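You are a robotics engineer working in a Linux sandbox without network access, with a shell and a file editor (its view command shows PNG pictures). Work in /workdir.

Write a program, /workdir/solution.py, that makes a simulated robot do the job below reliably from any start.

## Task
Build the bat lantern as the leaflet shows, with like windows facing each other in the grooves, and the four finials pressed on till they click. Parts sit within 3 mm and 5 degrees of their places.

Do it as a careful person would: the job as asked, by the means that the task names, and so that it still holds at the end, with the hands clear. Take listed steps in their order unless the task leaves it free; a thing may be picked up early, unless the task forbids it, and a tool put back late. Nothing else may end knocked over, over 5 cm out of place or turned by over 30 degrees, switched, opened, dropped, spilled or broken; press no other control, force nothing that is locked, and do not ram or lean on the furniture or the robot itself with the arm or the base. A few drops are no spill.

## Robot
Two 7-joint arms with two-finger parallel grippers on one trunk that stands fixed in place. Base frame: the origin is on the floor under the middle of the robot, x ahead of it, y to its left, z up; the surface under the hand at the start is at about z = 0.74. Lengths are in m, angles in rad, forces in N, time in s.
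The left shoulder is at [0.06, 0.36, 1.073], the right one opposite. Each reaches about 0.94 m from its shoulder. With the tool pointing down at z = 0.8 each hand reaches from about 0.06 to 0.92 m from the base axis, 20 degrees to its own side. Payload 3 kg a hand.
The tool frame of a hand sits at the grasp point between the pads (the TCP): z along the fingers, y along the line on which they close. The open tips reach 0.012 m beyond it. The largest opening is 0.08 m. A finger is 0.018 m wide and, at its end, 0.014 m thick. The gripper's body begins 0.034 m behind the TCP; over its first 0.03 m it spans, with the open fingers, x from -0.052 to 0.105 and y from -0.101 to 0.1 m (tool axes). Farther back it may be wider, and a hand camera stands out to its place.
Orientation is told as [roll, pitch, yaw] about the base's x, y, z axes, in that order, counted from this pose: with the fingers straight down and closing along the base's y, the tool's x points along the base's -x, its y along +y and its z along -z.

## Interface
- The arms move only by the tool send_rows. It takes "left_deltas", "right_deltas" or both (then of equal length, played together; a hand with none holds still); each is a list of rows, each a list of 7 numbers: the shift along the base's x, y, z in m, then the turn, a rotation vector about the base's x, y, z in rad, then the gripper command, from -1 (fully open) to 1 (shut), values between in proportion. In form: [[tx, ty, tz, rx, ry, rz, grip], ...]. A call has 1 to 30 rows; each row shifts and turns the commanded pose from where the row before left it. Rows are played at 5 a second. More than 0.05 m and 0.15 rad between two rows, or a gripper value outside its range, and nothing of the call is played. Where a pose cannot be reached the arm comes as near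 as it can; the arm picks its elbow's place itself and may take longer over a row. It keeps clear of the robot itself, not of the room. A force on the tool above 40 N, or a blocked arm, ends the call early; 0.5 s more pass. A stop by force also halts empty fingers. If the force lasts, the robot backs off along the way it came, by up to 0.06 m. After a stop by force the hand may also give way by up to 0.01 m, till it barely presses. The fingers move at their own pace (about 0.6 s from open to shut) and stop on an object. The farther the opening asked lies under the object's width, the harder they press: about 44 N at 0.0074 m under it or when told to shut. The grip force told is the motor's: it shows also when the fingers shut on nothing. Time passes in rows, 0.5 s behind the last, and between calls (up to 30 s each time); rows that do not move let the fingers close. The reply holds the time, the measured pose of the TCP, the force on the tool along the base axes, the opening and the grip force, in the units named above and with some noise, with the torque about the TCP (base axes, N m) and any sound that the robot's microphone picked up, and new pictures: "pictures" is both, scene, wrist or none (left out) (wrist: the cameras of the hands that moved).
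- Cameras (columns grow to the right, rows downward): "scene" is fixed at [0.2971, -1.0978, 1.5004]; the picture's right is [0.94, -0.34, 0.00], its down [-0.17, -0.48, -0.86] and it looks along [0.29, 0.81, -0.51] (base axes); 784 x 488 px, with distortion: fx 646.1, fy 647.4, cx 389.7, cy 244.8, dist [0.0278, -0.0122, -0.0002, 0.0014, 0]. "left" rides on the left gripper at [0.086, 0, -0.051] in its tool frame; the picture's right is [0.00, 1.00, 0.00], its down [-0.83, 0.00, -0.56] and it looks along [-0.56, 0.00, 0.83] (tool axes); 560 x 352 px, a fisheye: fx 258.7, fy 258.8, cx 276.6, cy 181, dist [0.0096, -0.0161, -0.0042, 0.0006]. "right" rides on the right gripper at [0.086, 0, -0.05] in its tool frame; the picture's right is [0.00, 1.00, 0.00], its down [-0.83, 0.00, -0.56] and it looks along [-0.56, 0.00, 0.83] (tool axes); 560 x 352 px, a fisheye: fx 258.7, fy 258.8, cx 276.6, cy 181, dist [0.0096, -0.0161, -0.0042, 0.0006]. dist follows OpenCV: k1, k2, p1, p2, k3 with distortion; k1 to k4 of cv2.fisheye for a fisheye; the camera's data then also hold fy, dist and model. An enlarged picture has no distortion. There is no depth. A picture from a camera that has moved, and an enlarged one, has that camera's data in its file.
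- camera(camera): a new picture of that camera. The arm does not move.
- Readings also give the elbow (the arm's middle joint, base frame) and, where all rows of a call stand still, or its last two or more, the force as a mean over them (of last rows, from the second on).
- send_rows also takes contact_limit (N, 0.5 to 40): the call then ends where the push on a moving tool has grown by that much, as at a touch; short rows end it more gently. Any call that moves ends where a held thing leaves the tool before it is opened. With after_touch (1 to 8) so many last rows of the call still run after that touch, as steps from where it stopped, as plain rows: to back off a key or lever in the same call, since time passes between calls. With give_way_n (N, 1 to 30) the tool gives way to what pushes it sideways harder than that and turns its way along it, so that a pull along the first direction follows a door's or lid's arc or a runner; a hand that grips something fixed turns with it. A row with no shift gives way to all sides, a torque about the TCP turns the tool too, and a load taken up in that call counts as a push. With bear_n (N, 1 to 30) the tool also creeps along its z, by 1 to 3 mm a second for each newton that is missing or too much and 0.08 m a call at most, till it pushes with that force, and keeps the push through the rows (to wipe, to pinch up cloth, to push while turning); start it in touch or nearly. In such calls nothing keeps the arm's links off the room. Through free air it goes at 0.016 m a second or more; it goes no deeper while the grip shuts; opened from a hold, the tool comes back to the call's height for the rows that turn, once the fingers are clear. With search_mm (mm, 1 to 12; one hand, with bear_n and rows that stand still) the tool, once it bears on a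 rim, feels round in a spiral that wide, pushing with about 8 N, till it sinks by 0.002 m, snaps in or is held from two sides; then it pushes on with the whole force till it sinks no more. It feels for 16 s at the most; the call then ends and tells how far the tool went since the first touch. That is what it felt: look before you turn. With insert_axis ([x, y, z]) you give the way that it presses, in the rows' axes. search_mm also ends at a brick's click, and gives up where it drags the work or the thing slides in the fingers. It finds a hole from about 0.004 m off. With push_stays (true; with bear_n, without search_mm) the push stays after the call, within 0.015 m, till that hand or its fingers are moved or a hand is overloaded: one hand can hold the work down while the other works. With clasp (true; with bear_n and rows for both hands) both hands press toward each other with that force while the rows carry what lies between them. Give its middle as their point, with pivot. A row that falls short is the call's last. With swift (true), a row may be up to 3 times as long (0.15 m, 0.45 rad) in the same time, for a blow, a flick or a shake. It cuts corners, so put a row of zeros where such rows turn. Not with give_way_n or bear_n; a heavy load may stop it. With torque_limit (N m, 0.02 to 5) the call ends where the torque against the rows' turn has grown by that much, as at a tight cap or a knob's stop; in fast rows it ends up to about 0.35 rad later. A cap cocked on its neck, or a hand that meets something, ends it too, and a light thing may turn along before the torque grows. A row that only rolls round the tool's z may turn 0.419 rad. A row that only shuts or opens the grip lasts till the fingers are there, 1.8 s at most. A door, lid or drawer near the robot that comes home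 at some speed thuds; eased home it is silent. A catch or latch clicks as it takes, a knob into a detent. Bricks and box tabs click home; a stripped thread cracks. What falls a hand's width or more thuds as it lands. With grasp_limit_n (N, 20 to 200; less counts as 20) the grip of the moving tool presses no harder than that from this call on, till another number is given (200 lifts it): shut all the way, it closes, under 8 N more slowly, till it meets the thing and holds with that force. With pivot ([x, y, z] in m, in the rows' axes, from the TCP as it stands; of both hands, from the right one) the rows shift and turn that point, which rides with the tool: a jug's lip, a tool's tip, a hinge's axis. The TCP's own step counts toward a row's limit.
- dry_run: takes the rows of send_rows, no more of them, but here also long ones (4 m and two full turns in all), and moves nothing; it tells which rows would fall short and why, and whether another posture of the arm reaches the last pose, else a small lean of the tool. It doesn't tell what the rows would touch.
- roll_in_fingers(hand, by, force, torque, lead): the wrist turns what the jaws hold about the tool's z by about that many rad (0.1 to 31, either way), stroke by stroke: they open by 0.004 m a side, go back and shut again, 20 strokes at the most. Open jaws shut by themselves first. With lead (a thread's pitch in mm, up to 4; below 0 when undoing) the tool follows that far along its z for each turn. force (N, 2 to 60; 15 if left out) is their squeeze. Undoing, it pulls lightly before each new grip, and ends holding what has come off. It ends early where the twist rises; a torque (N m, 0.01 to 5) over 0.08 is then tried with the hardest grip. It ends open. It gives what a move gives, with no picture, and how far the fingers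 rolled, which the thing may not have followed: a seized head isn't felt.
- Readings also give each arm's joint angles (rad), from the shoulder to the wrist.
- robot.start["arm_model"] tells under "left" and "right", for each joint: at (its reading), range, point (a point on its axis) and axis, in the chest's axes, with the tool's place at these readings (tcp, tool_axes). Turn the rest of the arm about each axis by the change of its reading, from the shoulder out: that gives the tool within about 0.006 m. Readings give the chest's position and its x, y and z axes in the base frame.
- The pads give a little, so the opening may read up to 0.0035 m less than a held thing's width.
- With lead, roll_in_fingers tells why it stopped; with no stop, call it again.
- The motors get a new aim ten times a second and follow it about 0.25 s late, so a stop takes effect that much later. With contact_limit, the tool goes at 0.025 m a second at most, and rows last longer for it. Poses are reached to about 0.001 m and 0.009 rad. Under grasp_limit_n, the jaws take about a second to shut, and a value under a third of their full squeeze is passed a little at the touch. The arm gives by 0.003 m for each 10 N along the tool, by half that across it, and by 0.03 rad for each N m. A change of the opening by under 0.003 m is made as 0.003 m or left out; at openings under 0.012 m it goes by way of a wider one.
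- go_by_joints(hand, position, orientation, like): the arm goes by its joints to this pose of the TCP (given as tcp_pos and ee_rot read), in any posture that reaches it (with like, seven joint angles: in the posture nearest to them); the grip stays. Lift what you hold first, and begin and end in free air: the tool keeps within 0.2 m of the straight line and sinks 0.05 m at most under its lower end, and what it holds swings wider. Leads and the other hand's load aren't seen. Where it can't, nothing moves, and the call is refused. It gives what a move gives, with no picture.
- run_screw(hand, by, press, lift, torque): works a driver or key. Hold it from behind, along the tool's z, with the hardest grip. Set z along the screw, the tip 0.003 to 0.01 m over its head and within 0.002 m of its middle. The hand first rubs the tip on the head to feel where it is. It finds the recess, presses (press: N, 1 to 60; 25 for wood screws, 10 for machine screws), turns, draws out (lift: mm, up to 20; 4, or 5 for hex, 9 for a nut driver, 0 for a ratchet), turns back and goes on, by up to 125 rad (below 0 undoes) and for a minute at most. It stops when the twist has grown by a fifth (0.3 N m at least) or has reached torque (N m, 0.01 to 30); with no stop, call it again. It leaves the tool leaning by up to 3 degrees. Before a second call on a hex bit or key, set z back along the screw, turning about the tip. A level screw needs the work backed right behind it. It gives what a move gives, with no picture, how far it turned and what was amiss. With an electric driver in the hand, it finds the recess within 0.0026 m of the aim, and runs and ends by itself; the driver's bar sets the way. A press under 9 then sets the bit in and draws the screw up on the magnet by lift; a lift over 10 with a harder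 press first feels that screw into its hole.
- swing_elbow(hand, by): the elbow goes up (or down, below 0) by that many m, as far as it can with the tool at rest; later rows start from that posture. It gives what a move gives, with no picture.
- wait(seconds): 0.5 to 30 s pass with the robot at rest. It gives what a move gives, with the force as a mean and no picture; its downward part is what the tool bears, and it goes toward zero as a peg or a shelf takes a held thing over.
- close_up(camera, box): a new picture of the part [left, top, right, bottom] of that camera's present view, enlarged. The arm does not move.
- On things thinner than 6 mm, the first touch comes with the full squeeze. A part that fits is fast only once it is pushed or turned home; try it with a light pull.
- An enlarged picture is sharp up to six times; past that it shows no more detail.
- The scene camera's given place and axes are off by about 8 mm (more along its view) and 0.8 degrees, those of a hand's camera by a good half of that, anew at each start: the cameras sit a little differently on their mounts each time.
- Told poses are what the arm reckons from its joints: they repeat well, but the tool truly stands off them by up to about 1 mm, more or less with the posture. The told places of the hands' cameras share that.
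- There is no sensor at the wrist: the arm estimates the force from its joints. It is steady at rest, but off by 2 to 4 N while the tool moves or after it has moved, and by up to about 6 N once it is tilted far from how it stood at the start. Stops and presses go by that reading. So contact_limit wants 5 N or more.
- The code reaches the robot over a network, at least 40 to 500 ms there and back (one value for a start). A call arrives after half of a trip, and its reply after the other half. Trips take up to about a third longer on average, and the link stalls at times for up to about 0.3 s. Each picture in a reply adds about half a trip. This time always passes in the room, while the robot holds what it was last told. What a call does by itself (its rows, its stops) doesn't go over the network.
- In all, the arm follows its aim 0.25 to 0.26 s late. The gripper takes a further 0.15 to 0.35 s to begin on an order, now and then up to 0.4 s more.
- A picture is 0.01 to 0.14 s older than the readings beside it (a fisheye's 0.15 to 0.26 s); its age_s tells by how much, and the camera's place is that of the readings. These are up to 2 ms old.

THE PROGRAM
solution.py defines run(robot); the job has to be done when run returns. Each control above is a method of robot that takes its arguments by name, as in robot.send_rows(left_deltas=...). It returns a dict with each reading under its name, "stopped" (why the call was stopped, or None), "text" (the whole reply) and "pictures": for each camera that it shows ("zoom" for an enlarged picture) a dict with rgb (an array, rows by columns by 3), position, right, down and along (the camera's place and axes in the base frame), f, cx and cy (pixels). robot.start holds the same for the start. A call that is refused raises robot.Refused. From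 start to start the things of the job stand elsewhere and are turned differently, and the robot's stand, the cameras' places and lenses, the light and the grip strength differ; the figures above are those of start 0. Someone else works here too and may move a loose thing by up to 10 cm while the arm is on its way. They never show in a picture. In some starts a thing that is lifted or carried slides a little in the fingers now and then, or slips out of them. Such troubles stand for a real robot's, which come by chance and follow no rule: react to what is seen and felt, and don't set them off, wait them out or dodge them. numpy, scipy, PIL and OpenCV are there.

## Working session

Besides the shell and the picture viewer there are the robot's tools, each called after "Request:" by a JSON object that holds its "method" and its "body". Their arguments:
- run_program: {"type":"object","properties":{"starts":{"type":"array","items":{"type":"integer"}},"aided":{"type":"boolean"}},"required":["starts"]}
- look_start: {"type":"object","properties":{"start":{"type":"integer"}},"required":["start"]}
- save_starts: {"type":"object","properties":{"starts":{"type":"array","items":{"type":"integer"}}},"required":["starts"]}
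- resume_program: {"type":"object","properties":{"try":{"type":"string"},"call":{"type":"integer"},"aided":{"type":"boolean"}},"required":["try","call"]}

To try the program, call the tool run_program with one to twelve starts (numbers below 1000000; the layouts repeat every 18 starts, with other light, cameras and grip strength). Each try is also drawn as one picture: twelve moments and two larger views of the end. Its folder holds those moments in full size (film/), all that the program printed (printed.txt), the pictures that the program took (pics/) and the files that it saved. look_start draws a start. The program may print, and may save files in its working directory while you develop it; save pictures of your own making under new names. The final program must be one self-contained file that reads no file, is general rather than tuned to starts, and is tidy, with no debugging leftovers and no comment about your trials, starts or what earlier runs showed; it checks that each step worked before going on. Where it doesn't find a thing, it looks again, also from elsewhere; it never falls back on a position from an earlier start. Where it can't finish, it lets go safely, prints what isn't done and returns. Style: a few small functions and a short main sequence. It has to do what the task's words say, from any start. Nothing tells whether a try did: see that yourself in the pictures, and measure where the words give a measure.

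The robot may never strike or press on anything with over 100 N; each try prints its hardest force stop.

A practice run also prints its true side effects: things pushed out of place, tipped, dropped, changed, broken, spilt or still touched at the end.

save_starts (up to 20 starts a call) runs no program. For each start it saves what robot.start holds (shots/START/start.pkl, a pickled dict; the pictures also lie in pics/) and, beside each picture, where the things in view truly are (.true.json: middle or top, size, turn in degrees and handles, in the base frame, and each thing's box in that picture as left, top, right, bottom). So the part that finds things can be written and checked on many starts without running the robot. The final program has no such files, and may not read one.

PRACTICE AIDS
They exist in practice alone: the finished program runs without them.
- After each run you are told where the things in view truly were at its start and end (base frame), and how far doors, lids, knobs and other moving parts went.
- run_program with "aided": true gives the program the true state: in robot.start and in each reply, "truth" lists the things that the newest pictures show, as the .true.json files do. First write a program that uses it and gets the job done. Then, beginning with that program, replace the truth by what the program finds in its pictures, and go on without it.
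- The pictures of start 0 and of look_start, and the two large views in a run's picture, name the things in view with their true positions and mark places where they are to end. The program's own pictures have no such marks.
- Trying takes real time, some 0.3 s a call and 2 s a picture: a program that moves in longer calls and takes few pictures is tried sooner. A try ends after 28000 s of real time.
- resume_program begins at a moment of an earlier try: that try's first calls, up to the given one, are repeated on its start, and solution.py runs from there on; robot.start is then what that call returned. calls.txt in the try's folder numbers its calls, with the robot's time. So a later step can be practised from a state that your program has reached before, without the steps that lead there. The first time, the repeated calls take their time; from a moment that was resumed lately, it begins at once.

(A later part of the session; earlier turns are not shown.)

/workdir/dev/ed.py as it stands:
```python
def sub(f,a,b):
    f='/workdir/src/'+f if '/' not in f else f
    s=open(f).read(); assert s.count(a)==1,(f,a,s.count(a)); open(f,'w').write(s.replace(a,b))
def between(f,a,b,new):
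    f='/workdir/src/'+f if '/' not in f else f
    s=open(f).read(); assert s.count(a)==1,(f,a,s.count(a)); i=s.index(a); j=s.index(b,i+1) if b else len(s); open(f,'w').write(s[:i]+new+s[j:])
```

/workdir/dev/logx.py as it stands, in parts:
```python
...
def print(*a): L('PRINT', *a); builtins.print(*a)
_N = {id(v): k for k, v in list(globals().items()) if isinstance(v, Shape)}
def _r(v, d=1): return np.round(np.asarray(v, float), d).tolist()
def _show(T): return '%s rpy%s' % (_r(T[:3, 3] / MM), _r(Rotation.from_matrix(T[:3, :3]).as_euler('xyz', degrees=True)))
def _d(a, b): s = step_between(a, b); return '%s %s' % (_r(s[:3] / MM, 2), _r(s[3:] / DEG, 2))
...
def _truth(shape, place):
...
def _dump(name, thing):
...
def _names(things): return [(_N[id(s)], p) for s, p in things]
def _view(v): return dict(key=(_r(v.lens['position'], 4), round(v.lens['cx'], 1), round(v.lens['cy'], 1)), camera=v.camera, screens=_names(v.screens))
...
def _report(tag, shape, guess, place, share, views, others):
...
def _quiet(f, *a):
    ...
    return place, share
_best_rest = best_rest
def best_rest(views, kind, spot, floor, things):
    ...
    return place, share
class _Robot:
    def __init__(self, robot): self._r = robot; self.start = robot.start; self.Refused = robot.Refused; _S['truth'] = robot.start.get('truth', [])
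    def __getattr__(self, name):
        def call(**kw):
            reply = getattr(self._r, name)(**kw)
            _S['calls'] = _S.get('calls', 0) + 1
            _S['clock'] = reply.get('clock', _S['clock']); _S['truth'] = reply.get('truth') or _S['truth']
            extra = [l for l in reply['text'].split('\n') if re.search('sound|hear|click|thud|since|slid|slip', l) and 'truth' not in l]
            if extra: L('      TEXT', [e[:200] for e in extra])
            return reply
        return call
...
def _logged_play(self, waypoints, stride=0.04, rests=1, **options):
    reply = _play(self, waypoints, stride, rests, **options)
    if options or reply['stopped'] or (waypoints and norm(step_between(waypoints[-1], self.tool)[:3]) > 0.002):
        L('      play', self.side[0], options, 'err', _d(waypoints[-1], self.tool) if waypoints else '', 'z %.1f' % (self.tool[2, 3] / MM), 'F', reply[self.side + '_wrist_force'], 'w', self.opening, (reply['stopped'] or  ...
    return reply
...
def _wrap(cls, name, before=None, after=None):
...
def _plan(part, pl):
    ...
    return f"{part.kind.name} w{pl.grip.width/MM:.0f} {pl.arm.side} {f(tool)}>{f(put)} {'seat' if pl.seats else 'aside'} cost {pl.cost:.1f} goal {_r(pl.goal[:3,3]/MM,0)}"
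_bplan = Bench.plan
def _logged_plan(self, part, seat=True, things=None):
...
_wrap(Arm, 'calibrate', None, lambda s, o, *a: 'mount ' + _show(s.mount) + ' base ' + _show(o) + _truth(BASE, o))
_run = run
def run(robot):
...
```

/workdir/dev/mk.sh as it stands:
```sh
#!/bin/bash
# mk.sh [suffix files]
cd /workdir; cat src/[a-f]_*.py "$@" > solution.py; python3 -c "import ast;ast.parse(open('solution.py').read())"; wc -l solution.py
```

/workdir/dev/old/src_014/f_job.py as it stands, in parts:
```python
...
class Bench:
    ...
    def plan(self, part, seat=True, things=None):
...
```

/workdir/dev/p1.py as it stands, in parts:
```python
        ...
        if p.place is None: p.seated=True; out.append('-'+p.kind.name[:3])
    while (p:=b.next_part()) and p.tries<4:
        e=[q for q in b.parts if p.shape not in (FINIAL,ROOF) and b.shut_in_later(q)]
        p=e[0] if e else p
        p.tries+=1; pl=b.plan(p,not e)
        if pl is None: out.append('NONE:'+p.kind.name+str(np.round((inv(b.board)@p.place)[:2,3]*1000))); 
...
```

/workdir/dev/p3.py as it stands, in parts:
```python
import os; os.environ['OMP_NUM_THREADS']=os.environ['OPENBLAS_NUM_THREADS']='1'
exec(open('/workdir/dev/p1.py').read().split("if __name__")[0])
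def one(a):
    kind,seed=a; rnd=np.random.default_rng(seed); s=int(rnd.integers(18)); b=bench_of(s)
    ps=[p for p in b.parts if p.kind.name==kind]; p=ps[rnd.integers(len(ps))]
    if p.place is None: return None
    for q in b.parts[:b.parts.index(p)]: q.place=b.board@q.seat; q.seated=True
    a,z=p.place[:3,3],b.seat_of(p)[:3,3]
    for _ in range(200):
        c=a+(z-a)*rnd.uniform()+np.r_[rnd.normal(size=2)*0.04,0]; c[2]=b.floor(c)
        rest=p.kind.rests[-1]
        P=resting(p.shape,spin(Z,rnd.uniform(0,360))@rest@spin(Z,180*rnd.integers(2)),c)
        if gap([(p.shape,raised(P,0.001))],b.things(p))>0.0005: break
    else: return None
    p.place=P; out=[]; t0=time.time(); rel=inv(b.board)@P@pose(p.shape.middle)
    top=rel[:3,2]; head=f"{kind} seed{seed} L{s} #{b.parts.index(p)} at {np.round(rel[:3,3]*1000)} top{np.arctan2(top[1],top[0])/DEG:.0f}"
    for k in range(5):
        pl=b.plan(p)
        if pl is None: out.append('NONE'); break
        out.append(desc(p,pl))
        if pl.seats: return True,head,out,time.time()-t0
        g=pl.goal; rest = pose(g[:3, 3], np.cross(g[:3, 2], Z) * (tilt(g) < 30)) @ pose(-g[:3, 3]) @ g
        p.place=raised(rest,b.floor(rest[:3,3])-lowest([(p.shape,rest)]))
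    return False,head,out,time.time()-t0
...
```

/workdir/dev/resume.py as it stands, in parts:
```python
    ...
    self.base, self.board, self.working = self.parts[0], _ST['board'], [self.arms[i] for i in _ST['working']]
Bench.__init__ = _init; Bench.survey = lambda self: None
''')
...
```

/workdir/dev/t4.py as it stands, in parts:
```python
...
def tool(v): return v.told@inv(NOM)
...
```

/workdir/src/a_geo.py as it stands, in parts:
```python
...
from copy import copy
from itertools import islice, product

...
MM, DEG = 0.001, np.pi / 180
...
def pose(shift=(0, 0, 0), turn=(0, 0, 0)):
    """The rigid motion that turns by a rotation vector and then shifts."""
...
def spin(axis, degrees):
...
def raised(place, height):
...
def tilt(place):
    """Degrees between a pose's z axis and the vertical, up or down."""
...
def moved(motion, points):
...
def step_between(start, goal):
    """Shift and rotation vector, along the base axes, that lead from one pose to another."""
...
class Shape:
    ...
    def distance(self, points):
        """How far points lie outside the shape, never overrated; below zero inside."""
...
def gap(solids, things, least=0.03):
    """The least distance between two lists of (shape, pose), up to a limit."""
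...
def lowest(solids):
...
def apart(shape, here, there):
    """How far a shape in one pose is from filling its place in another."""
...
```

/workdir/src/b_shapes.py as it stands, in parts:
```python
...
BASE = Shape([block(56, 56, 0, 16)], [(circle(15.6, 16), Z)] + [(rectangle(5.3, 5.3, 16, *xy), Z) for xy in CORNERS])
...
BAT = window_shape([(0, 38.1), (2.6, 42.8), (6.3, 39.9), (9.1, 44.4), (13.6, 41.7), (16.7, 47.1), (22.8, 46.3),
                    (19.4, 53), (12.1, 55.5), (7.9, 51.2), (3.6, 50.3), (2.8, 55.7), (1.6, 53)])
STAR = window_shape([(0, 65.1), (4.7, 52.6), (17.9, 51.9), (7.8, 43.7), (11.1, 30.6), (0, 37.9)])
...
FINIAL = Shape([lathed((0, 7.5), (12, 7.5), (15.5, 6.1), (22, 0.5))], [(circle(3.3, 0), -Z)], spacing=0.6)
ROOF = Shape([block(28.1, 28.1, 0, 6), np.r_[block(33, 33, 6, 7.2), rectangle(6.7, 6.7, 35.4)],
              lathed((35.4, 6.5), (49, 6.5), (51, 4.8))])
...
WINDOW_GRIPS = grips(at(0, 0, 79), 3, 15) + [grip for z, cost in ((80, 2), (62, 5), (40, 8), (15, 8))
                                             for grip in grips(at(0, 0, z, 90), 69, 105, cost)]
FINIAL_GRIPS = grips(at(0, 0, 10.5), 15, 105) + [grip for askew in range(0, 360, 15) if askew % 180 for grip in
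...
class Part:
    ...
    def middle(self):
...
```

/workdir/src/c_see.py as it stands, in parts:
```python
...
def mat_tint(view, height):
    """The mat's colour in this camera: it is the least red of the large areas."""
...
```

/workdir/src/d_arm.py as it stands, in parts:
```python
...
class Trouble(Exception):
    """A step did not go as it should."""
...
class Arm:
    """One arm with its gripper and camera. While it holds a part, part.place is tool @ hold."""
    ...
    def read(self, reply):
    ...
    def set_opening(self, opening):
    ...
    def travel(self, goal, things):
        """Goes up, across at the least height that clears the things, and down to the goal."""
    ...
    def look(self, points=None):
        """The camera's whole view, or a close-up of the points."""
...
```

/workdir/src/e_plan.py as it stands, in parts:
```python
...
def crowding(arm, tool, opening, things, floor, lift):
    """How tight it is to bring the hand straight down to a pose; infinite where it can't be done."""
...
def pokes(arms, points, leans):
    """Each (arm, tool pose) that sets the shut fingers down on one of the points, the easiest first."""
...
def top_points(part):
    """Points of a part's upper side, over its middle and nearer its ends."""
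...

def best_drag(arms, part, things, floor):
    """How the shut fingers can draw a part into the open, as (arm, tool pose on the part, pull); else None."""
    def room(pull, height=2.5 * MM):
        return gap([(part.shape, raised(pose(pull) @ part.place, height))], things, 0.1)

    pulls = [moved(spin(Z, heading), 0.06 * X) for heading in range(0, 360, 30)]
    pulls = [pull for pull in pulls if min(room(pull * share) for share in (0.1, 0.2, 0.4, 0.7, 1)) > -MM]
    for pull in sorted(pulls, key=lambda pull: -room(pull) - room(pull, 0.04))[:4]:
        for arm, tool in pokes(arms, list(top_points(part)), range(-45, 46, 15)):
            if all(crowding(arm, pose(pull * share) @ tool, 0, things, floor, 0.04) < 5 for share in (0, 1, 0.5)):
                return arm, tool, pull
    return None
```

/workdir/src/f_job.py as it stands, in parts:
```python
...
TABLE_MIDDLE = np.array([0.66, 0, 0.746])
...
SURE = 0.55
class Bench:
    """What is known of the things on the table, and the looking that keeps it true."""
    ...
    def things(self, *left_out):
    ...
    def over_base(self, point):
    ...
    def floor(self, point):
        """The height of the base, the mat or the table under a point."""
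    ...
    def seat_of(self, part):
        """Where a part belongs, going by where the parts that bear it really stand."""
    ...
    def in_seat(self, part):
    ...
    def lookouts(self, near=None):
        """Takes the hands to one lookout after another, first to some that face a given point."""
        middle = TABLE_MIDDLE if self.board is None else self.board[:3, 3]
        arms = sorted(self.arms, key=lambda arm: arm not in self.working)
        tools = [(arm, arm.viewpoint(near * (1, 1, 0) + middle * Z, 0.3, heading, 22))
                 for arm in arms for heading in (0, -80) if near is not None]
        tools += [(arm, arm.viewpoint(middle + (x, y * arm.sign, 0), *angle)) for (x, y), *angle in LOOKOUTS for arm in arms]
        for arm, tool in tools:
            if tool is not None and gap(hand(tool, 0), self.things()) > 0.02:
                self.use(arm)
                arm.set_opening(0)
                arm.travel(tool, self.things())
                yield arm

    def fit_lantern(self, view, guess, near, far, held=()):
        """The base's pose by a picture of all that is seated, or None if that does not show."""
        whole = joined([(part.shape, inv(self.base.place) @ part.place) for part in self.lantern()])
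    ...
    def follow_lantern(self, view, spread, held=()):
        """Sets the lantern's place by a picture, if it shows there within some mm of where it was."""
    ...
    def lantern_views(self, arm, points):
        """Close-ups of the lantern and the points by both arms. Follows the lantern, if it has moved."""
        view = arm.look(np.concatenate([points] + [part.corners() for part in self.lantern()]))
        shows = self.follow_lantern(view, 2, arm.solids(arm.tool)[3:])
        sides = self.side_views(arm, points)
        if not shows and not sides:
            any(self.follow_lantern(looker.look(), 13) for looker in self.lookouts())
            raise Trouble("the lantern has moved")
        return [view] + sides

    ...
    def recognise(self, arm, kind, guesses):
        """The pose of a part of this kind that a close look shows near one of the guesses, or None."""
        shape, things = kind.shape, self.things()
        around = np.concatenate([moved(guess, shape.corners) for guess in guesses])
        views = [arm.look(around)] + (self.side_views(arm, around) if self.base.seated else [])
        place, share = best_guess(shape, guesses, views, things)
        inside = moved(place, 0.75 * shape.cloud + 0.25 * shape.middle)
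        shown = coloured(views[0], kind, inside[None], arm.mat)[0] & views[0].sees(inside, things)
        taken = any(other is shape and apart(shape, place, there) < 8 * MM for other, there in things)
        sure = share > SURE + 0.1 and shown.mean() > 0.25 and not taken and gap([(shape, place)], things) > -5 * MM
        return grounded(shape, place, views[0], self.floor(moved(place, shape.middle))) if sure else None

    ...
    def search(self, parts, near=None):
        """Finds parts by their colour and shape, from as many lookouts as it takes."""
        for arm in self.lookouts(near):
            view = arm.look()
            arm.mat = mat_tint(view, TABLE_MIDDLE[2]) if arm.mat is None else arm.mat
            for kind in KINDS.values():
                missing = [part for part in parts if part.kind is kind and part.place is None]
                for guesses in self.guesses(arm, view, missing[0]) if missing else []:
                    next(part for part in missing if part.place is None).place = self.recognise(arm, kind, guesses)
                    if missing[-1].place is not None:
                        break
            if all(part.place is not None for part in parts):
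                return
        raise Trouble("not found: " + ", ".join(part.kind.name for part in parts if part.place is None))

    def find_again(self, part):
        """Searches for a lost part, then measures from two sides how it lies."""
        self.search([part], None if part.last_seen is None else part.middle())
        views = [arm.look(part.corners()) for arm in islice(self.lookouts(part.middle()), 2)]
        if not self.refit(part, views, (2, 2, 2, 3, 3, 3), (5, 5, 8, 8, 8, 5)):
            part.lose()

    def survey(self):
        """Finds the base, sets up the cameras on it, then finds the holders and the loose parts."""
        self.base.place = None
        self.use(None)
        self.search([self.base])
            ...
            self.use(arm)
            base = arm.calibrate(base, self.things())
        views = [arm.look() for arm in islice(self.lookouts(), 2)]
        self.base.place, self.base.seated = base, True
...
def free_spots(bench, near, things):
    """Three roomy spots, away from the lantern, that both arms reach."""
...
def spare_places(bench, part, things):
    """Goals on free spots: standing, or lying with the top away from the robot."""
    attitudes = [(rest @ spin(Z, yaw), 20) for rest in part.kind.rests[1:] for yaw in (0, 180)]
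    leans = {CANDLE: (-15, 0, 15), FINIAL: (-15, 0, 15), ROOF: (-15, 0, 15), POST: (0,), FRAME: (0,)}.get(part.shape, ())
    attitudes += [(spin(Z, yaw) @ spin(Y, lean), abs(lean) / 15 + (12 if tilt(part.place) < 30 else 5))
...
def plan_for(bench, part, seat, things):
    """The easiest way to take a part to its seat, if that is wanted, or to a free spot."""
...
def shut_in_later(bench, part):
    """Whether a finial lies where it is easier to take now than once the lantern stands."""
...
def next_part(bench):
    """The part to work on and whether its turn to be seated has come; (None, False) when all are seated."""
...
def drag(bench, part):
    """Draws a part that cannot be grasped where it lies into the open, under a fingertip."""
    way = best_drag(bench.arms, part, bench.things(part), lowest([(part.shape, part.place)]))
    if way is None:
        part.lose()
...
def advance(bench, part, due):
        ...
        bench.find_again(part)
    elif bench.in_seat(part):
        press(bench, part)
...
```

```bash
cd /workdir; cat > /tmp/e2.py <<'EOF'
exec(open('/workdir/dev/ed.py').read())
f='f_job.py'
sub(f,'''                arm.travel(tool, self.things())
                yield arm
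''','''                arm.travel(tool, self.things())
                view = arm.look()
                arm.mat = mat_tint(view, middle[2]) if arm.mat is None else arm.mat
                yield arm, view
''')
sub(f,'any(self.follow_lantern(looker.look(), 13) for looker in self.lookouts())','any(self.follow_lantern(wide, 13) for _, wide in self.lookouts())')
sub(f,'''        for arm in self.lookouts(near):
            view = arm.look()
            arm.mat = mat_tint(view, TABLE_MIDDLE[2]) if arm.mat is None else arm.mat
''','''        for arm, view in self.lookouts(near):
''')
sub(f,'for arm in islice(self.lookouts(part.middle()), 2)]','for arm, _ in islice(self.lookouts(part.middle()), 2)]')
sub(f,'views = [arm.look() for arm in islice(self.lookouts(), 2)]','views = [view for _, view in islice(self.lookouts(), 2)]')
sub(f,'''        taken = any(other is shape and apart(shape, place, there) < 8 * MM for other, there in things)
        sure = share > SURE + 0.1 and shown.mean() > 0.25 and not taken and gap([(shape, place)], things) > -5 * MM
''','''        taken = any(other.distance(moved(inv(there) @ place, [shape.middle]))[0] < 0 for other, there in things)
        sure = share > SURE + 0.1 and shown.mean() > 0.25 and not taken
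''')
sub(f,'elif bench.in_seat(part):','elif part.shape is FINIAL and bench.in_seat(part):')
L='/workdir/dev/logx.py'
between(L,'_best_rest = best_rest','class _Robot','''_best_guess = best_guess
def best_guess(shape, guesses, views, things):
    place, share = _quiet(_best_guess, shape, guesses, views, things)
    _report('rest%d' % len(guesses), shape, place, place, share, views, things)
    _dump('fits.pkl', dict(n=_S['n'], who='rest', shape=_N[id(shape)], views=[_view(v) for v in views], guesses=guesses, others=_names(things), place=place, share=share, truth=_S['truth']))
    return place, share
''')
between(L,'_bplan = Bench.plan','_run = run','''def _wrapf(name, before=None, after=None):
    inner = globals()[name]
    def outer(*a, **k):
        if before: L(name, before(*a, **k))
        out = inner(*a, **k)
        if after and (text := after(out, *a, **k)): L('  ->', name, text)
        return out
    globals()[name] = outer
def _state(s, p, due):
    arms = [{k: (v if k != 'lens' else {**v, 'rgb': np.asarray(v['rgb']).shape}) for k, v in vars(a).items() if k not in ('robot', 'part')} for a in s.arms]
    parts = [dict(place=q.place, last_seen=q.last_seen, seated=q.seated, snapped=q.snapped, grasps=q.grasps, tries=q.tries - (q is p)) for q in s.parts]
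    _dump('states.pkl', dict(call=_S.get('calls', 0), arms=arms, parts=parts, board=s.board, working=[s.arms.index(a) for a in s.working], name=p.kind.name))
    return '=========== %s #%d try %d call %d' % (p.kind.name, s.parts.index(p), p.tries, _S.get('calls', 0))
_wrapf('advance', _state, lambda o, b, p, due: 'SEATED' if p.seated else 'off %.1f' % (apart(p.shape, p.place, b.seat_of(p)) / MM) if p.place is not None and b.over_base(p.middle()) else '')
_wrapf('plan_for', None, lambda o, b, p, *a: _plan(p, o) if traceback.extract_stack()[-4].name != 'shut_in_later' and traceback.extract_stack()[-3].name != 'shut_in_later' else '')
_wrapf('best_drag', None, lambda o, *a: o and '%s %s pull %s' % (o[0].side, _show(o[1]), _r(o[2] / MM)))
_wrapf('pick', None, lambda o, b, p, pl: 'w %.4f' % pl.arm.opening)
_wrapf('aim', None, lambda o, b, arm, *a: 'goal ' + _show(o) + ' hold ' + _show(arm.hold))
_wrapf('push_in', None, lambda o, arm, goal: '%s off %s' % (o, _d(goal, arm.tool @ arm.hold)))
_wrapf('slide_in', None, lambda o, arm, goal, *a: '%s off %s' % (o, _d(goal, arm.tool @ arm.hold)))
_wrap(Bench, 'search', lambda s, ps, *a: [p.kind.name for p in ps])
_wrap(Arm, 'calibrate', None, lambda s, o, *a: 'mount ' + _show(s.mount) + ' base ' + _show(o) + _truth(BASE, o))
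''')
sub(L,"if options or reply['stopped'] or (waypoints and norm(step_between(waypoints[-1], self.tool)[:3]) > 0.002):","if options and (options != {'contact_limit': 10} or len(waypoints) != 2) or reply['stopped'] or (waypoints and norm(step_between(waypoints[-1], self.tool)[:3]) > 0.002):")
sub(L,"(reply['stopped'] or '')[:95]","re.sub(r' \\(\\w+ hand\\): the force on the tool', '', reply['stopped'] or '')[:60].replace('changed by as much as was asked; the comm', 'touch')")
sub('/workdir/dev/resume.py',"Bench.__init__ = _init; Bench.survey = lambda self: None","Bench.__init__ = _init")
P='/workdir/dev/p1.py'
sub(P,'''    while (p:=b.next_part()) and p.tries<4:
        e=[q for q in b.parts if p.shape not in (FINIAL,ROOF) and b.shut_in_later(q)]
        p=e[0] if e else p
        p.tries+=1; pl=b.plan(p,not e)''','''    while (pd:=next_part(b))[0] and pd[0].tries<4:
        p,due=pd
        p.tries+=1; pl=plan_for(b,p,due,b.things(p))''')
P='/workdir/dev/p3.py'
sub(P,'''        pl=b.plan(p)
        if pl is None: out.append('NONE'); break''','''        pl=plan_for(b,p,True,b.things(p))
        if pl is None:
            w=best_drag(b.arms,p,b.things(p),lowest([(p.shape,p.place)]))
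            if w is None: out.append('NONE'); break
            out.append('drag%d'%tilt(w[1])); p.place=pose(w[2])@p.place; p.place=raised(p.place,b.floor(p.middle())-lowest([(p.shape,p.place)])); continue''')
sub(P,'Pool(3)','Pool(2)')
EOF
python3 /tmp/e2.py
cat > dev/drop.py <<'EOF'

# ======== dev harness: lets go of chosen parts on the way, to practise the recovery
_DR = dict(rnd=None, done=set())
_hplay = Arm.play
def _dropping(self, waypoints, stride=0.04, rests=1, **options):
    if _DR['rnd'] is None: _DR['rnd'] = np.random.default_rng(int(abs(self.robot.start['left_tcp_pos'][0]) * 1e4 + abs(self.robot.start['right_tcp_pos'][1]) * 1e7) + _DROP_SEED)
    rnd, part = _DR['rnd'], self.part
    if part and id(part) not in _DR['done'] and traceback.extract_stack()[-2].name == 'travel':
        _DR['done'].add(id(part))
        if rnd.uniform() < _DROP.get(part.kind.name, 0):
            pts = np.array([self.tool[:3, 3]] + [w[:3, 3] for w in waypoints]); cum = np.r_[0, np.cumsum(norm(np.diff(pts, axis=0), axis=1))]
            s = rnd.uniform(0.15, 1) * cum[-1]; k = np.searchsorted(cum, s) - 1
            a = ([self.tool] + list(waypoints))[k]; st = step_between(a, waypoints[k]) * (s - cum[k]) / (cum[k + 1] - cum[k])
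            last = pose(turn=st[3:]) @ a; last[:3, 3] = a[:3, 3] + st[:3]
            _hplay(self, list(waypoints[:k]) + [last], stride, 0)
            self.part, part.last_seen = None, self.tool @ self.hold
            self.set_opening(self.width + 0.012)
            L('DROPPED', part.kind.name, _show(part.last_seen), 'frac %.2f' % (s / cum[-1]))
            raise Trouble(f"the {part.kind.name} was let fall")
    return _hplay(self, waypoints, stride, rests, **options)
Arm.play = _dropping
EOF
dev/mk.sh dev/logx.py; export OMP_NUM_THREADS=1; (python3 dev/p1.py 0 1 2 3 4 5 6 7 8 > /tmp/p1a.txt 2>&1 &  python3 dev/p1.py 9 10 11 12 13 14 15 16 17 > /tmp/p1b.txt 2>&1; wait); cat /tmp/p1a.txt /tmp/p1b.txt | cut -c1-420
```

```text
1362 solution.py
0 59.3 c p p p p b b s s t fin:l-83/45>-90/-30*(13.7) f fin:l-131/15>-15/14*(27.2) fin:l0/45>-90/-29*(13.1) f fin:l-160/0>-60/0*(25.4) fin:l180/-30>0/44*(13.2) f fin:r74/-30>90/44*(13.3) f r
1 40.9 fin:r-149/0>0/0*(23.2) c p p p p b b s s t fin:l-51/45>-90/-30*(13.6) f fin:l-139/45>-90/-30*(13.6) f fin:r5/0>-29/0*(24.6) fin:r180/-30>90/44*(13.2) f fin:l180/-30>0/44*(13.2) f r
2 49.4 fin:l45/0>180/0*(22.9) c p p p p b b s s t fin:l-68/-14>0/-14*(22.8) fin:r180/-30>-30/44*(13.1) f fin:l0/45>-90/-29*(13.1) f fin:l-11/0>45/0*(25.5) fin:l0/45>-90/-29*(13.1) f fin:r131/0>180/0*(22.6) fin:l180/-30>-30/44*(13.2) f r
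3 57.0 can:l115/45>-149/44(10.5) p p p p batE:r0/-30>0/-30(9.4) batE:r0/-30>0/-30(9.3) s staE:r0/-14>90/-14(6.8) t fin:l-92/0>-60/0*(25.3) fin:l180/-30>-90/44*(13.5) fin:l30/-14>-30/-14(6.8) fin:l-92/0>-105/0*(25.1) fin:l0/45>-90/-29*(13.0) f fin:l-83/45>-90/-30*(15.4) f fin:l-67/0>0/0*(22.2) fin:l180/-30>-90/44*(13.5) f r
4 48.6 c p p p p b b s s t fin:l-7/-14>120/-14*(26.5) fin:l0/45>-90/-29*(13.1) f fin:l-99/0>-120/0*(25.0) fin:l0/45>-90/-29*(13.1) f fin:l-65/0>-29/0*(24.6) fin:l180/-30>0/44*(13.2) f fin:l-72/0>0/0*(21.8) fin:l180/-30>0/44*(13.2) f r
5 43.9 c p p p p b b s s t fin:l41/-30>0/44*(16.0) f fin:l151/-30>0/44*(13.7) f fin:l31/-30>0/44*(13.4) f fin:l-97/45>-90/-30*(13.3) f r
6 39.4 fin:l-11/0>30/0*(24.6) c p p p p b b s s t fin:r180/-30>90/44*(13.2) f fin:l-17/0>-180/0*(22.2) fin:r180/-30>90/44*(13.2) f fin:l-134/45>-90/-29*(13.6) f fin:l-86/45>-90/-30*(15.3) f r
7 38.0 c p p p p b b s s t fin:l162/-30>0/44*(13.5) f fin:l-91/0>0/0*(22.5) fin:l180/-30>0/44*(13.1) f fin:l-135/45>-90/-29*(13.9) f fin:l-77/45>-90/-30*(13.8) f r
8 42.8 c p p p p b b s s t fin:l-73/0>45/0*(25.2) fin:l180/-30>0/44*(13.1) f fin:l-93/0>0/0*(21.8) fin:l180/-30>0/44*(13.1) f fin:l-116/45>-90/-30*(13.5) f fin:l141/-30>0/44*(13.6) f r
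9 49.4 fin:r34/15>180/14*(24.0) c p p p p b b s s t fin:l-162/45>-90/-30*(15.4) f fin:l-68/0>45/0*(25.3) fin:r180/-30>90/44*(13.1) f fin:l180/-30>-30/44*(13.0) f fin:l-32/0>45/0*(24.8) fin:l180/-30>-30/44*(13.1) f r
10 51.2 fin:r-15/0>30/0*(24.6) c p p p p b b s s t fin:r6/0>-29/0*(24.9) fin:r180/-30>90/44*(13.2) f fin:l-57/-14>0/-14*(24.7) fin:r180/-30>90/44*(13.2) f fin:l-64/0>59/0*(25.2) fin:l0/45>-90/-29*(13.0) f fin:l180/-30>0/44*(13.2) f r
11 56.4 fin:l56/0>180/0*(23.5) fin:r171/30>-30/29*(31.2) c p p p p b b s s t fin:l0/45>0/-29*(13.1) f fin:l-89/0>0/0*(22.4) fin:l0/45>0/-29*(13.1) f fin:r0/45>90/-29*(14.4) f fin:l27/-30>0/44*(13.5) f r
12 56.5 fin:l-146/0>0/0*(22.6) fin:l81/0>-135/0*(25.6) c p p p p b b s s t fin:l0/45>-90/-29*(13.0) f fin:r48/-30>119/44*(13.6) f fin:l-10/0>120/0*(25.9) fin:r180/-30>90/44*(13.2) f fin:l180/-30>0/44*(13.3) f r
13 48.2 fin:l-30/-14>30/-14*(26.2) c p p p p b b s s t fin:l-38/45>-90/-30*(13.1) f fin:r180/-30>90/44*(13.4) f fin:l-39/14>0/14*(24.0) fin:l0/45>-90/-29*(13.0) f fin:l52/-30>0/44*(13.6) f r
14 42.6 fin:l52/-15>-180/-14*(23.0) c p p p p b b s s t fin:l-90/0>-60/0*(25.0) fin:l180/-30>0/44*(13.1) f fin:l-89/-15>0/-14*(22.9) fin:l0/0>0/0*(21.7) fin:l180/-30>0/44*(13.1) f fin:l-113/45>-90/-29*(13.6) f fin:l180/-30>0/44*(13.1) f r
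15 45.5 c p p p p b b s s t fin:l-33/0>0/0*(22.4) fin:l0/45>0/-29*(13.0) f fin:l-82/45>0/-29*(15.3) f fin:l-108/45>0/-30*(13.3) f fin:l-47/45>0/-29*(13.2) f r
16 51.6 fin:r-23/-15>15/-15*(26.1) fin:r-71/45>90/-30*(13.8) can:r-1/45>59/-30*(13.5) c p p p p b b s s t fin:l0/45>-90/-29*(13.1) f f fin:r4/-30>0/44*(13.8) f fin:r6/0>75/0*(24.9) fin:r0/45>90/-29*(13.2) f r
17 51.6 fin:l6/0>-180/0*(22.8) can:l-68/-30>-61/-30(6.3) p p p p b b s s t fin:l180/0>-75/0*(25.5) fin:r180/-30>-30/44*(13.8) f fin:l7/45>-90/-30*(14.0) f fin:l180/-30>0/44*(13.2) f fin:r-45/-14>0/-14*(23.2) fin:l0/45>-90/-29*(13.1) f r
```

```bash
cd /workdir; time timeout 560 python3 dev/p3.py 24 "bat window" "star window" post 2>&1 | cut -c1-200
```

```text
== bat window 10 / 22 moves [0 5 2 3] time 1.0
   bat window seed2 L15 #6 at [116. -28.   1.] top-110 NONE
   bat window seed3 L14 #6 at [116. -39.   2.] top48 NONE
   bat window seed8 L12 #6 at [125. -62.   1.] top-164 NONE
   bat window seed12 L11 #6 at [ -27. -216.    2.] top10 drag0 drag0 drag0 drag0 drag0
   bat window seed13 L16 #7 at [108. -53.   1.] top-76 drag0 drag0 drag0 drag0 drag0
   bat window seed15 L16 #7 at [105. -68.   1.] top-14 NONE
   bat window seed17 L13 #7 at [116. -44.   2.] top160 NONE
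   bat window seed18 L16 #6 at [135. -51.   1.] top85 NONE
   bat window seed0 L15 #7 at [-163.  -15.   -4.] top-180 batE:l-178/45>1/-45(12.2)
   bat window seed1 L8 #7 at [-110.  -10.    2.] top8 drag0 drag0 batE:l-170/-30>-177/59(13.9)
   bat window seed4 L13 #7 at [-127.  -50.    2.] top-60 drag0 drag0 batE:r120/-30>180/59(13.3)
== star window 7 / 18 moves [0 4 3] time 1.7
   star window seed2 L15 #8 at [ -42. -253.    2.] top151 drag0 drag0 drag0 drag0 drag0
   star window seed3 L14 #8 at [   4. -345.    1.] top173 drag0 drag0 drag0 drag0 drag0
   star window seed4 L13 #9 at [110.   7.   2.] top83 NONE
   star window seed5 L12 #9 at [110. -61.   2.] top-7 NONE
   star window seed7 L17 #9 at [ 164. -277.    2.] top80 drag0 drag30 drag30 drag30 drag30
   star window seed13 L16 #9 at [118. -57.   2.] top-80 drag0 drag0 drag0 drag0 drag0
   star window seed14 L2 #9 at [ 177. -254.    2.] top-24 drag0 drag14 drag14 drag14 drag14
   star window seed15 L16 #9 at [ 171. -270.    1.] top1 drag0 drag44 drag44 drag44 drag44
   star window seed0 L15 #9 at [-130.  -68.    2.] top-180 staE:l-178/45>-89/-45(12.2)
   star window seed8 L12 #8 at [  70. -345.    1.] top-128 staE:r51/-30>-90/59(15.8)
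   star window seed11 L2 #8 at [ -10. -275.    2.] top-83 drag0 staE:r-90/45>82/-45(11.4)
== post 23 / 24 moves [ 0 10 11  2] time 0.3
   post seed3 L14 #2 at [19. 94.  9.] top34 NONE
   post seed0 L15 #4 at [-4. 50. 25.] top-155 pos:l25/-30>-179/59(14.4)
   post seed1 L8 #4 at [-2. 92.  9.] top-172 pos:r10/-14>180/-14*(26.5) pos:r0/29>91/-59(9.9)
   post seed2 L15 #3 at [71. 61.  9.] top140 drag0 pos:l-39/0>180/0*(26.5) pos:l0/45>1/-45(9.1)
real	0m32.466s
user	1m2.578s
sys	0m0.296s
```

```bash
cd /workdir; cat > /tmp/e3.py <<'EOF'
exec(open('/workdir/dev/ed.py').read())
between('e_plan.py','def best_drag(',None,'''def best_drag(arms, part, things, floor):
    """How the shut fingers can draw a part into the open, as (arm, tool pose on the part, pull); else None."""
    def room(pull, height=2.5 * MM):
        return gap([(part.shape, raised(pose(pull) @ part.place, height))], things, 0.1)

    pulls = []
    for heading in range(0, 360, 15):
        way = (moved(spin(Z, heading), length * X) for length in np.arange(0.01, 0.165, 0.01))
        pulls += list(takewhile(lambda pull: room(pull) > -MM, way))[3::4]
    pulls.sort(key=lambda pull: norm(pull) / 4 - min(room(pull), 0.04) - room(pull, 0.04))
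    ways = pokes(arms, list(top_points(part)), range(-45, 46, 15))
    ways = list(islice((way for way in ways if crowding(*way, 0, things, floor, 0.04) < 5), 60))
    for pull, (arm, tool) in product(pulls, ways):
        if all(crowding(arm, pose(pull * share) @ tool, 0, things, floor, 0.04) < 5 for share in (1, 0.5, 0.25, 0.75)):
            return arm, tool, pull
    return None
''')
sub('a_geo.py','import islice, product','import islice, product, takewhile')
sub('/workdir/dev/p3.py',"out.append('drag%d'%tilt(w[1]))","out.append('drag%d'%tilt(w[1])+str(np.round(w[2][:2]*1000).astype(int)))")
EOF
python3 /tmp/e3.py; time timeout 560 python3 dev/p3.py 24 "bat window" "star window" 2>&1 | cut -c1-220
```

```text
== bat window 12 / 22 moves [0 5 5 1 1] time 2.1
   bat window seed2 L15 #6 at [116. -28.   1.] top-110 NONE
   bat window seed3 L14 #6 at [116. -39.   2.] top48 NONE
   bat window seed8 L12 #6 at [125. -62.   1.] top-164 NONE
   bat window seed13 L16 #7 at [108. -53.   1.] top-76 drag0[10 39] drag0[  0 -40] drag0[ 0 40] drag0[  0 -40] drag0[ 0 40]
   bat window seed15 L16 #7 at [105. -68.   1.] top-14 drag0[10 39] drag0[ 0 40] drag0[  0 -40] drag0[ 0 40] drag0[  0 -40]
   bat window seed17 L13 #7 at [116. -44.   2.] top160 NONE
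   bat window seed18 L16 #6 at [135. -51.   1.] top85 drag0[ 0 40] drag0[  0 -40] drag0[ 0 40] drag0[  0 -40] drag0[ 0 40]
   bat window seed20 L16 #6 at [117. -62.   2.] top77 NONE
   bat window seed0 L15 #7 at [-163.  -15.   -4.] top-180 batE:l-178/45>1/-45(12.2)
   bat window seed1 L8 #7 at [-110.  -10.    2.] top8 drag0[-160    0] batE:l9/45>-177/-45(11.5)
   bat window seed4 L13 #7 at [-127.  -50.    2.] top-60 drag0[-160    0] batE:r120/-30>180/59(13.3)
== star window 10 / 18 moves [0 4 3 2 1] time 4.0
   star window seed3 L14 #8 at [   4. -345.    1.] top173 drag0[   0 -160] drag0[-39 -10] drag0[40  0] drag0[40  0] drag0[40  0]
   star window seed4 L13 #9 at [110.   7.   2.] top83 NONE
   star window seed5 L12 #9 at [110. -61.   2.] top-7 drag0[10 39] drag0[  0 -40] drag0[ 0 40] drag0[  0 -40] drag0[ 0 40]
   star window seed13 L16 #9 at [118. -57.   2.] top-80 drag0[ 0 40] drag14[10 39] drag14[-10 -39] drag14[10 39] drag14[-10 -39]
   star window seed14 L2 #9 at [ 177. -254.    2.] top-24 drag0[ 10 -39] drag0[ 20 -35] drag0[   0 -160] drag0[-40 -69] drag0[-39 -10]
   star window seed15 L16 #9 at [ 171. -270.    1.] top1 drag0[ 35 -20] drag14[40  0] drag44[40  0] drag44[-40   0] drag44[40  0]
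   star window seed16 L9 #9 at [ 169. -287.    1.] top172 drag0[ 39 -10] drag0[40  0] drag0[-40   0] drag0[40  0] drag0[-40   0]
   star window seed18 L16 #8 at [125.  33.   2.] top-8 drag14[  0 -40] drag14[ 0 40] drag14[  0 -40] drag14[ 0 40] drag14[  0 -40]
   star window seed0 L15 #9 at [-130.  -68.    2.] top-180 staE:l-178/45>-89/-45(12.2)
   star window seed2 L15 #8 at [ -42. -253.    2.] top151 drag0[-35  20] drag14[-160    0] staE:r151/45>91/-45(12.3)
   star window seed7 L17 #9 at [ 164. -277.    2.] top80 drag0[ 35 -20] drag0[   0 -160] drag0[-40 -69] staE:r78/29>88/-59(12.9)
real	1m3.356s
user	1m59.217s
sys	0m0.167s
```

```bash
cd /workdir; cat > /tmp/e3.py <<'EOF'
exec(open('/workdir/dev/ed.py').read())
sub('b_shapes.py','69, 105, cost)','69, 135, cost)')
sub('f_job.py','''    attitudes = [(rest @ spin(Z, yaw), 20) for rest in part.kind.rests[1:] for yaw in (0, 180)]
''','''    headings = (0, 90, 180, 270) if part.shape in (BAT, STAR) else (0,)
    attitudes = [(spin(Z, heading) @ rest @ spin(Z, roll), 20)
                 for rest, heading, roll in product(part.kind.rests[1:], headings, (0, 180))]
''')
sub('e_plan.py','def best_drag(arms, part, things, floor):','def best_drag(arms, part, spot, things):')
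sub('e_plan.py','draw a part into the open, as','draw a part toward a free spot, as')
sub('e_plan.py','    pulls = []\n','    pulls, floor = [], lowest([(part.shape, part.place)])\n')
sub('e_plan.py','norm(pull) / 4 - min(room(pull), 0.04) - room(pull, 0.04))','norm(part.middle() + pull - spot) / 2 - min(room(pull), 0.04) - room(pull, 0.04))')
sub('f_job.py','''    way = best_drag(bench.arms, part, bench.things(part), lowest([(part.shape, part.place)]))
''','''    others = bench.things(part)
    way = best_drag(bench.arms, part, next(free_spots(bench, part.middle(), others)), others)
''')
sub('/workdir/dev/p3.py','w=best_drag(b.arms,p,b.things(p),lowest([(p.shape,p.place)]))','w=best_drag(b.arms,p,next(free_spots(b,p.middle(),b.things(p))),b.things(p))')
EOF
python3 /tmp/e3.py; time timeout 560 python3 dev/p3.py 24 "bat window" "star window" 2>&1 | cut -c1-220
```

```text
== bat window 15 / 22 moves [0 5 8 1 1] time 1.4
   bat window seed2 L15 #6 at [116. -28.   1.] top-110 NONE
   bat window seed3 L14 #6 at [116. -39.   2.] top48 NONE
   bat window seed13 L16 #7 at [108. -53.   1.] top-76 drag0[10 39] drag0[-10  39] drag0[ 10 -39] drag0[-10  39] drag0[ 10 -39]
   bat window seed18 L16 #6 at [135. -51.   1.] top85 drag0[ 0 40] drag0[  0 -40] drag0[ 0 40] drag0[  0 -40] drag0[ 0 40]
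   bat window seed20 L16 #6 at [117. -62.   2.] top77 NONE
   bat window seed21 L5 #7 at [122. -38.   1.] top-125 NONE
   bat window seed22 L13 #6 at [110. -15.   1.] top-69 NONE
   bat window seed0 L15 #7 at [-163.  -15.   -4.] top-180 batE:l-178/45>1/-45(12.2)
   bat window seed1 L8 #7 at [-110.  -10.    2.] top8 batE:l9/0>0/0*(27.3) batE:l180/-14>-177/74(17.1)
   bat window seed4 L13 #7 at [-127.  -50.    2.] top-60 batE:r-59/0>0/0*(29.8) batE:l180/-14>180/74(20.5)
== star window 14 / 18 moves [0 4 9 1] time 1.6
   star window seed4 L13 #9 at [110.   7.   2.] top83 NONE
   star window seed13 L16 #9 at [118. -57.   2.] top-80 drag0[ 0 40] drag0[-10  39] drag0[ 10 -39] drag0[-10  39] drag0[ 10 -39]
   star window seed14 L2 #9 at [ 177. -254.    2.] top-24 drag0[ 10 -39] drag0[-10  39] drag0[ 10 -39] drag0[-10  39] drag0[ 10 -39]
   star window seed18 L16 #8 at [125.  33.   2.] top-8 drag14[  0 -40] drag14[ 0 40] drag14[  0 -40] drag14[ 0 40] drag14[  0 -40]
   star window seed0 L15 #9 at [-130.  -68.    2.] top-180 staE:l-178/45>-89/-45(12.2)
   star window seed2 L15 #8 at [ -42. -253.    2.] top151 staE:r-28/0>0/0*(30.0) staE:l179/45>-89/-45(12.0)
   star window seed3 L14 #8 at [   4. -345.    1.] top173 staE:r-6/0>0/0*(23.6) staE:l179/45>-90/-45(12.1)
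real	0m35.498s
user	1m2.711s
sys	0m0.167s
```

```bash
cd /workdir; cat > /tmp/cfg.py <<'EOF'
_DROP_SEED = 1
_DROP = {'candle': 0.5, 'post': 0.35, 'bat window': 0.5, 'star window': 0.5, 'top frame': 0.7, 'finial': 0.25, 'roof': 0.7}
_bear = Arm.bear
def _weak(self, force, **o):
    if force == 24 and _DR['rnd'].uniform() < 0.5: return L('SKIPPED in-grip press')
    return _bear(self, force, **o)
Arm.bear = _weak
EOF
dev/mk.sh dev/logx.py dev/drop.py /tmp/cfg.py; python3 -c "
import importlib.util,os; os.chdir('/tmp'); s=importlib.util.spec_from_file_location('s','/workdir/solution.py'); m=importlib.util.module_from_spec(s); s.loader.exec_module(m); print('ok')"; python3 -m pyflakes solution.py 2>&1 | head
```

```text
1397 solution.py
ok
python3.13: No module named pyflakes
```

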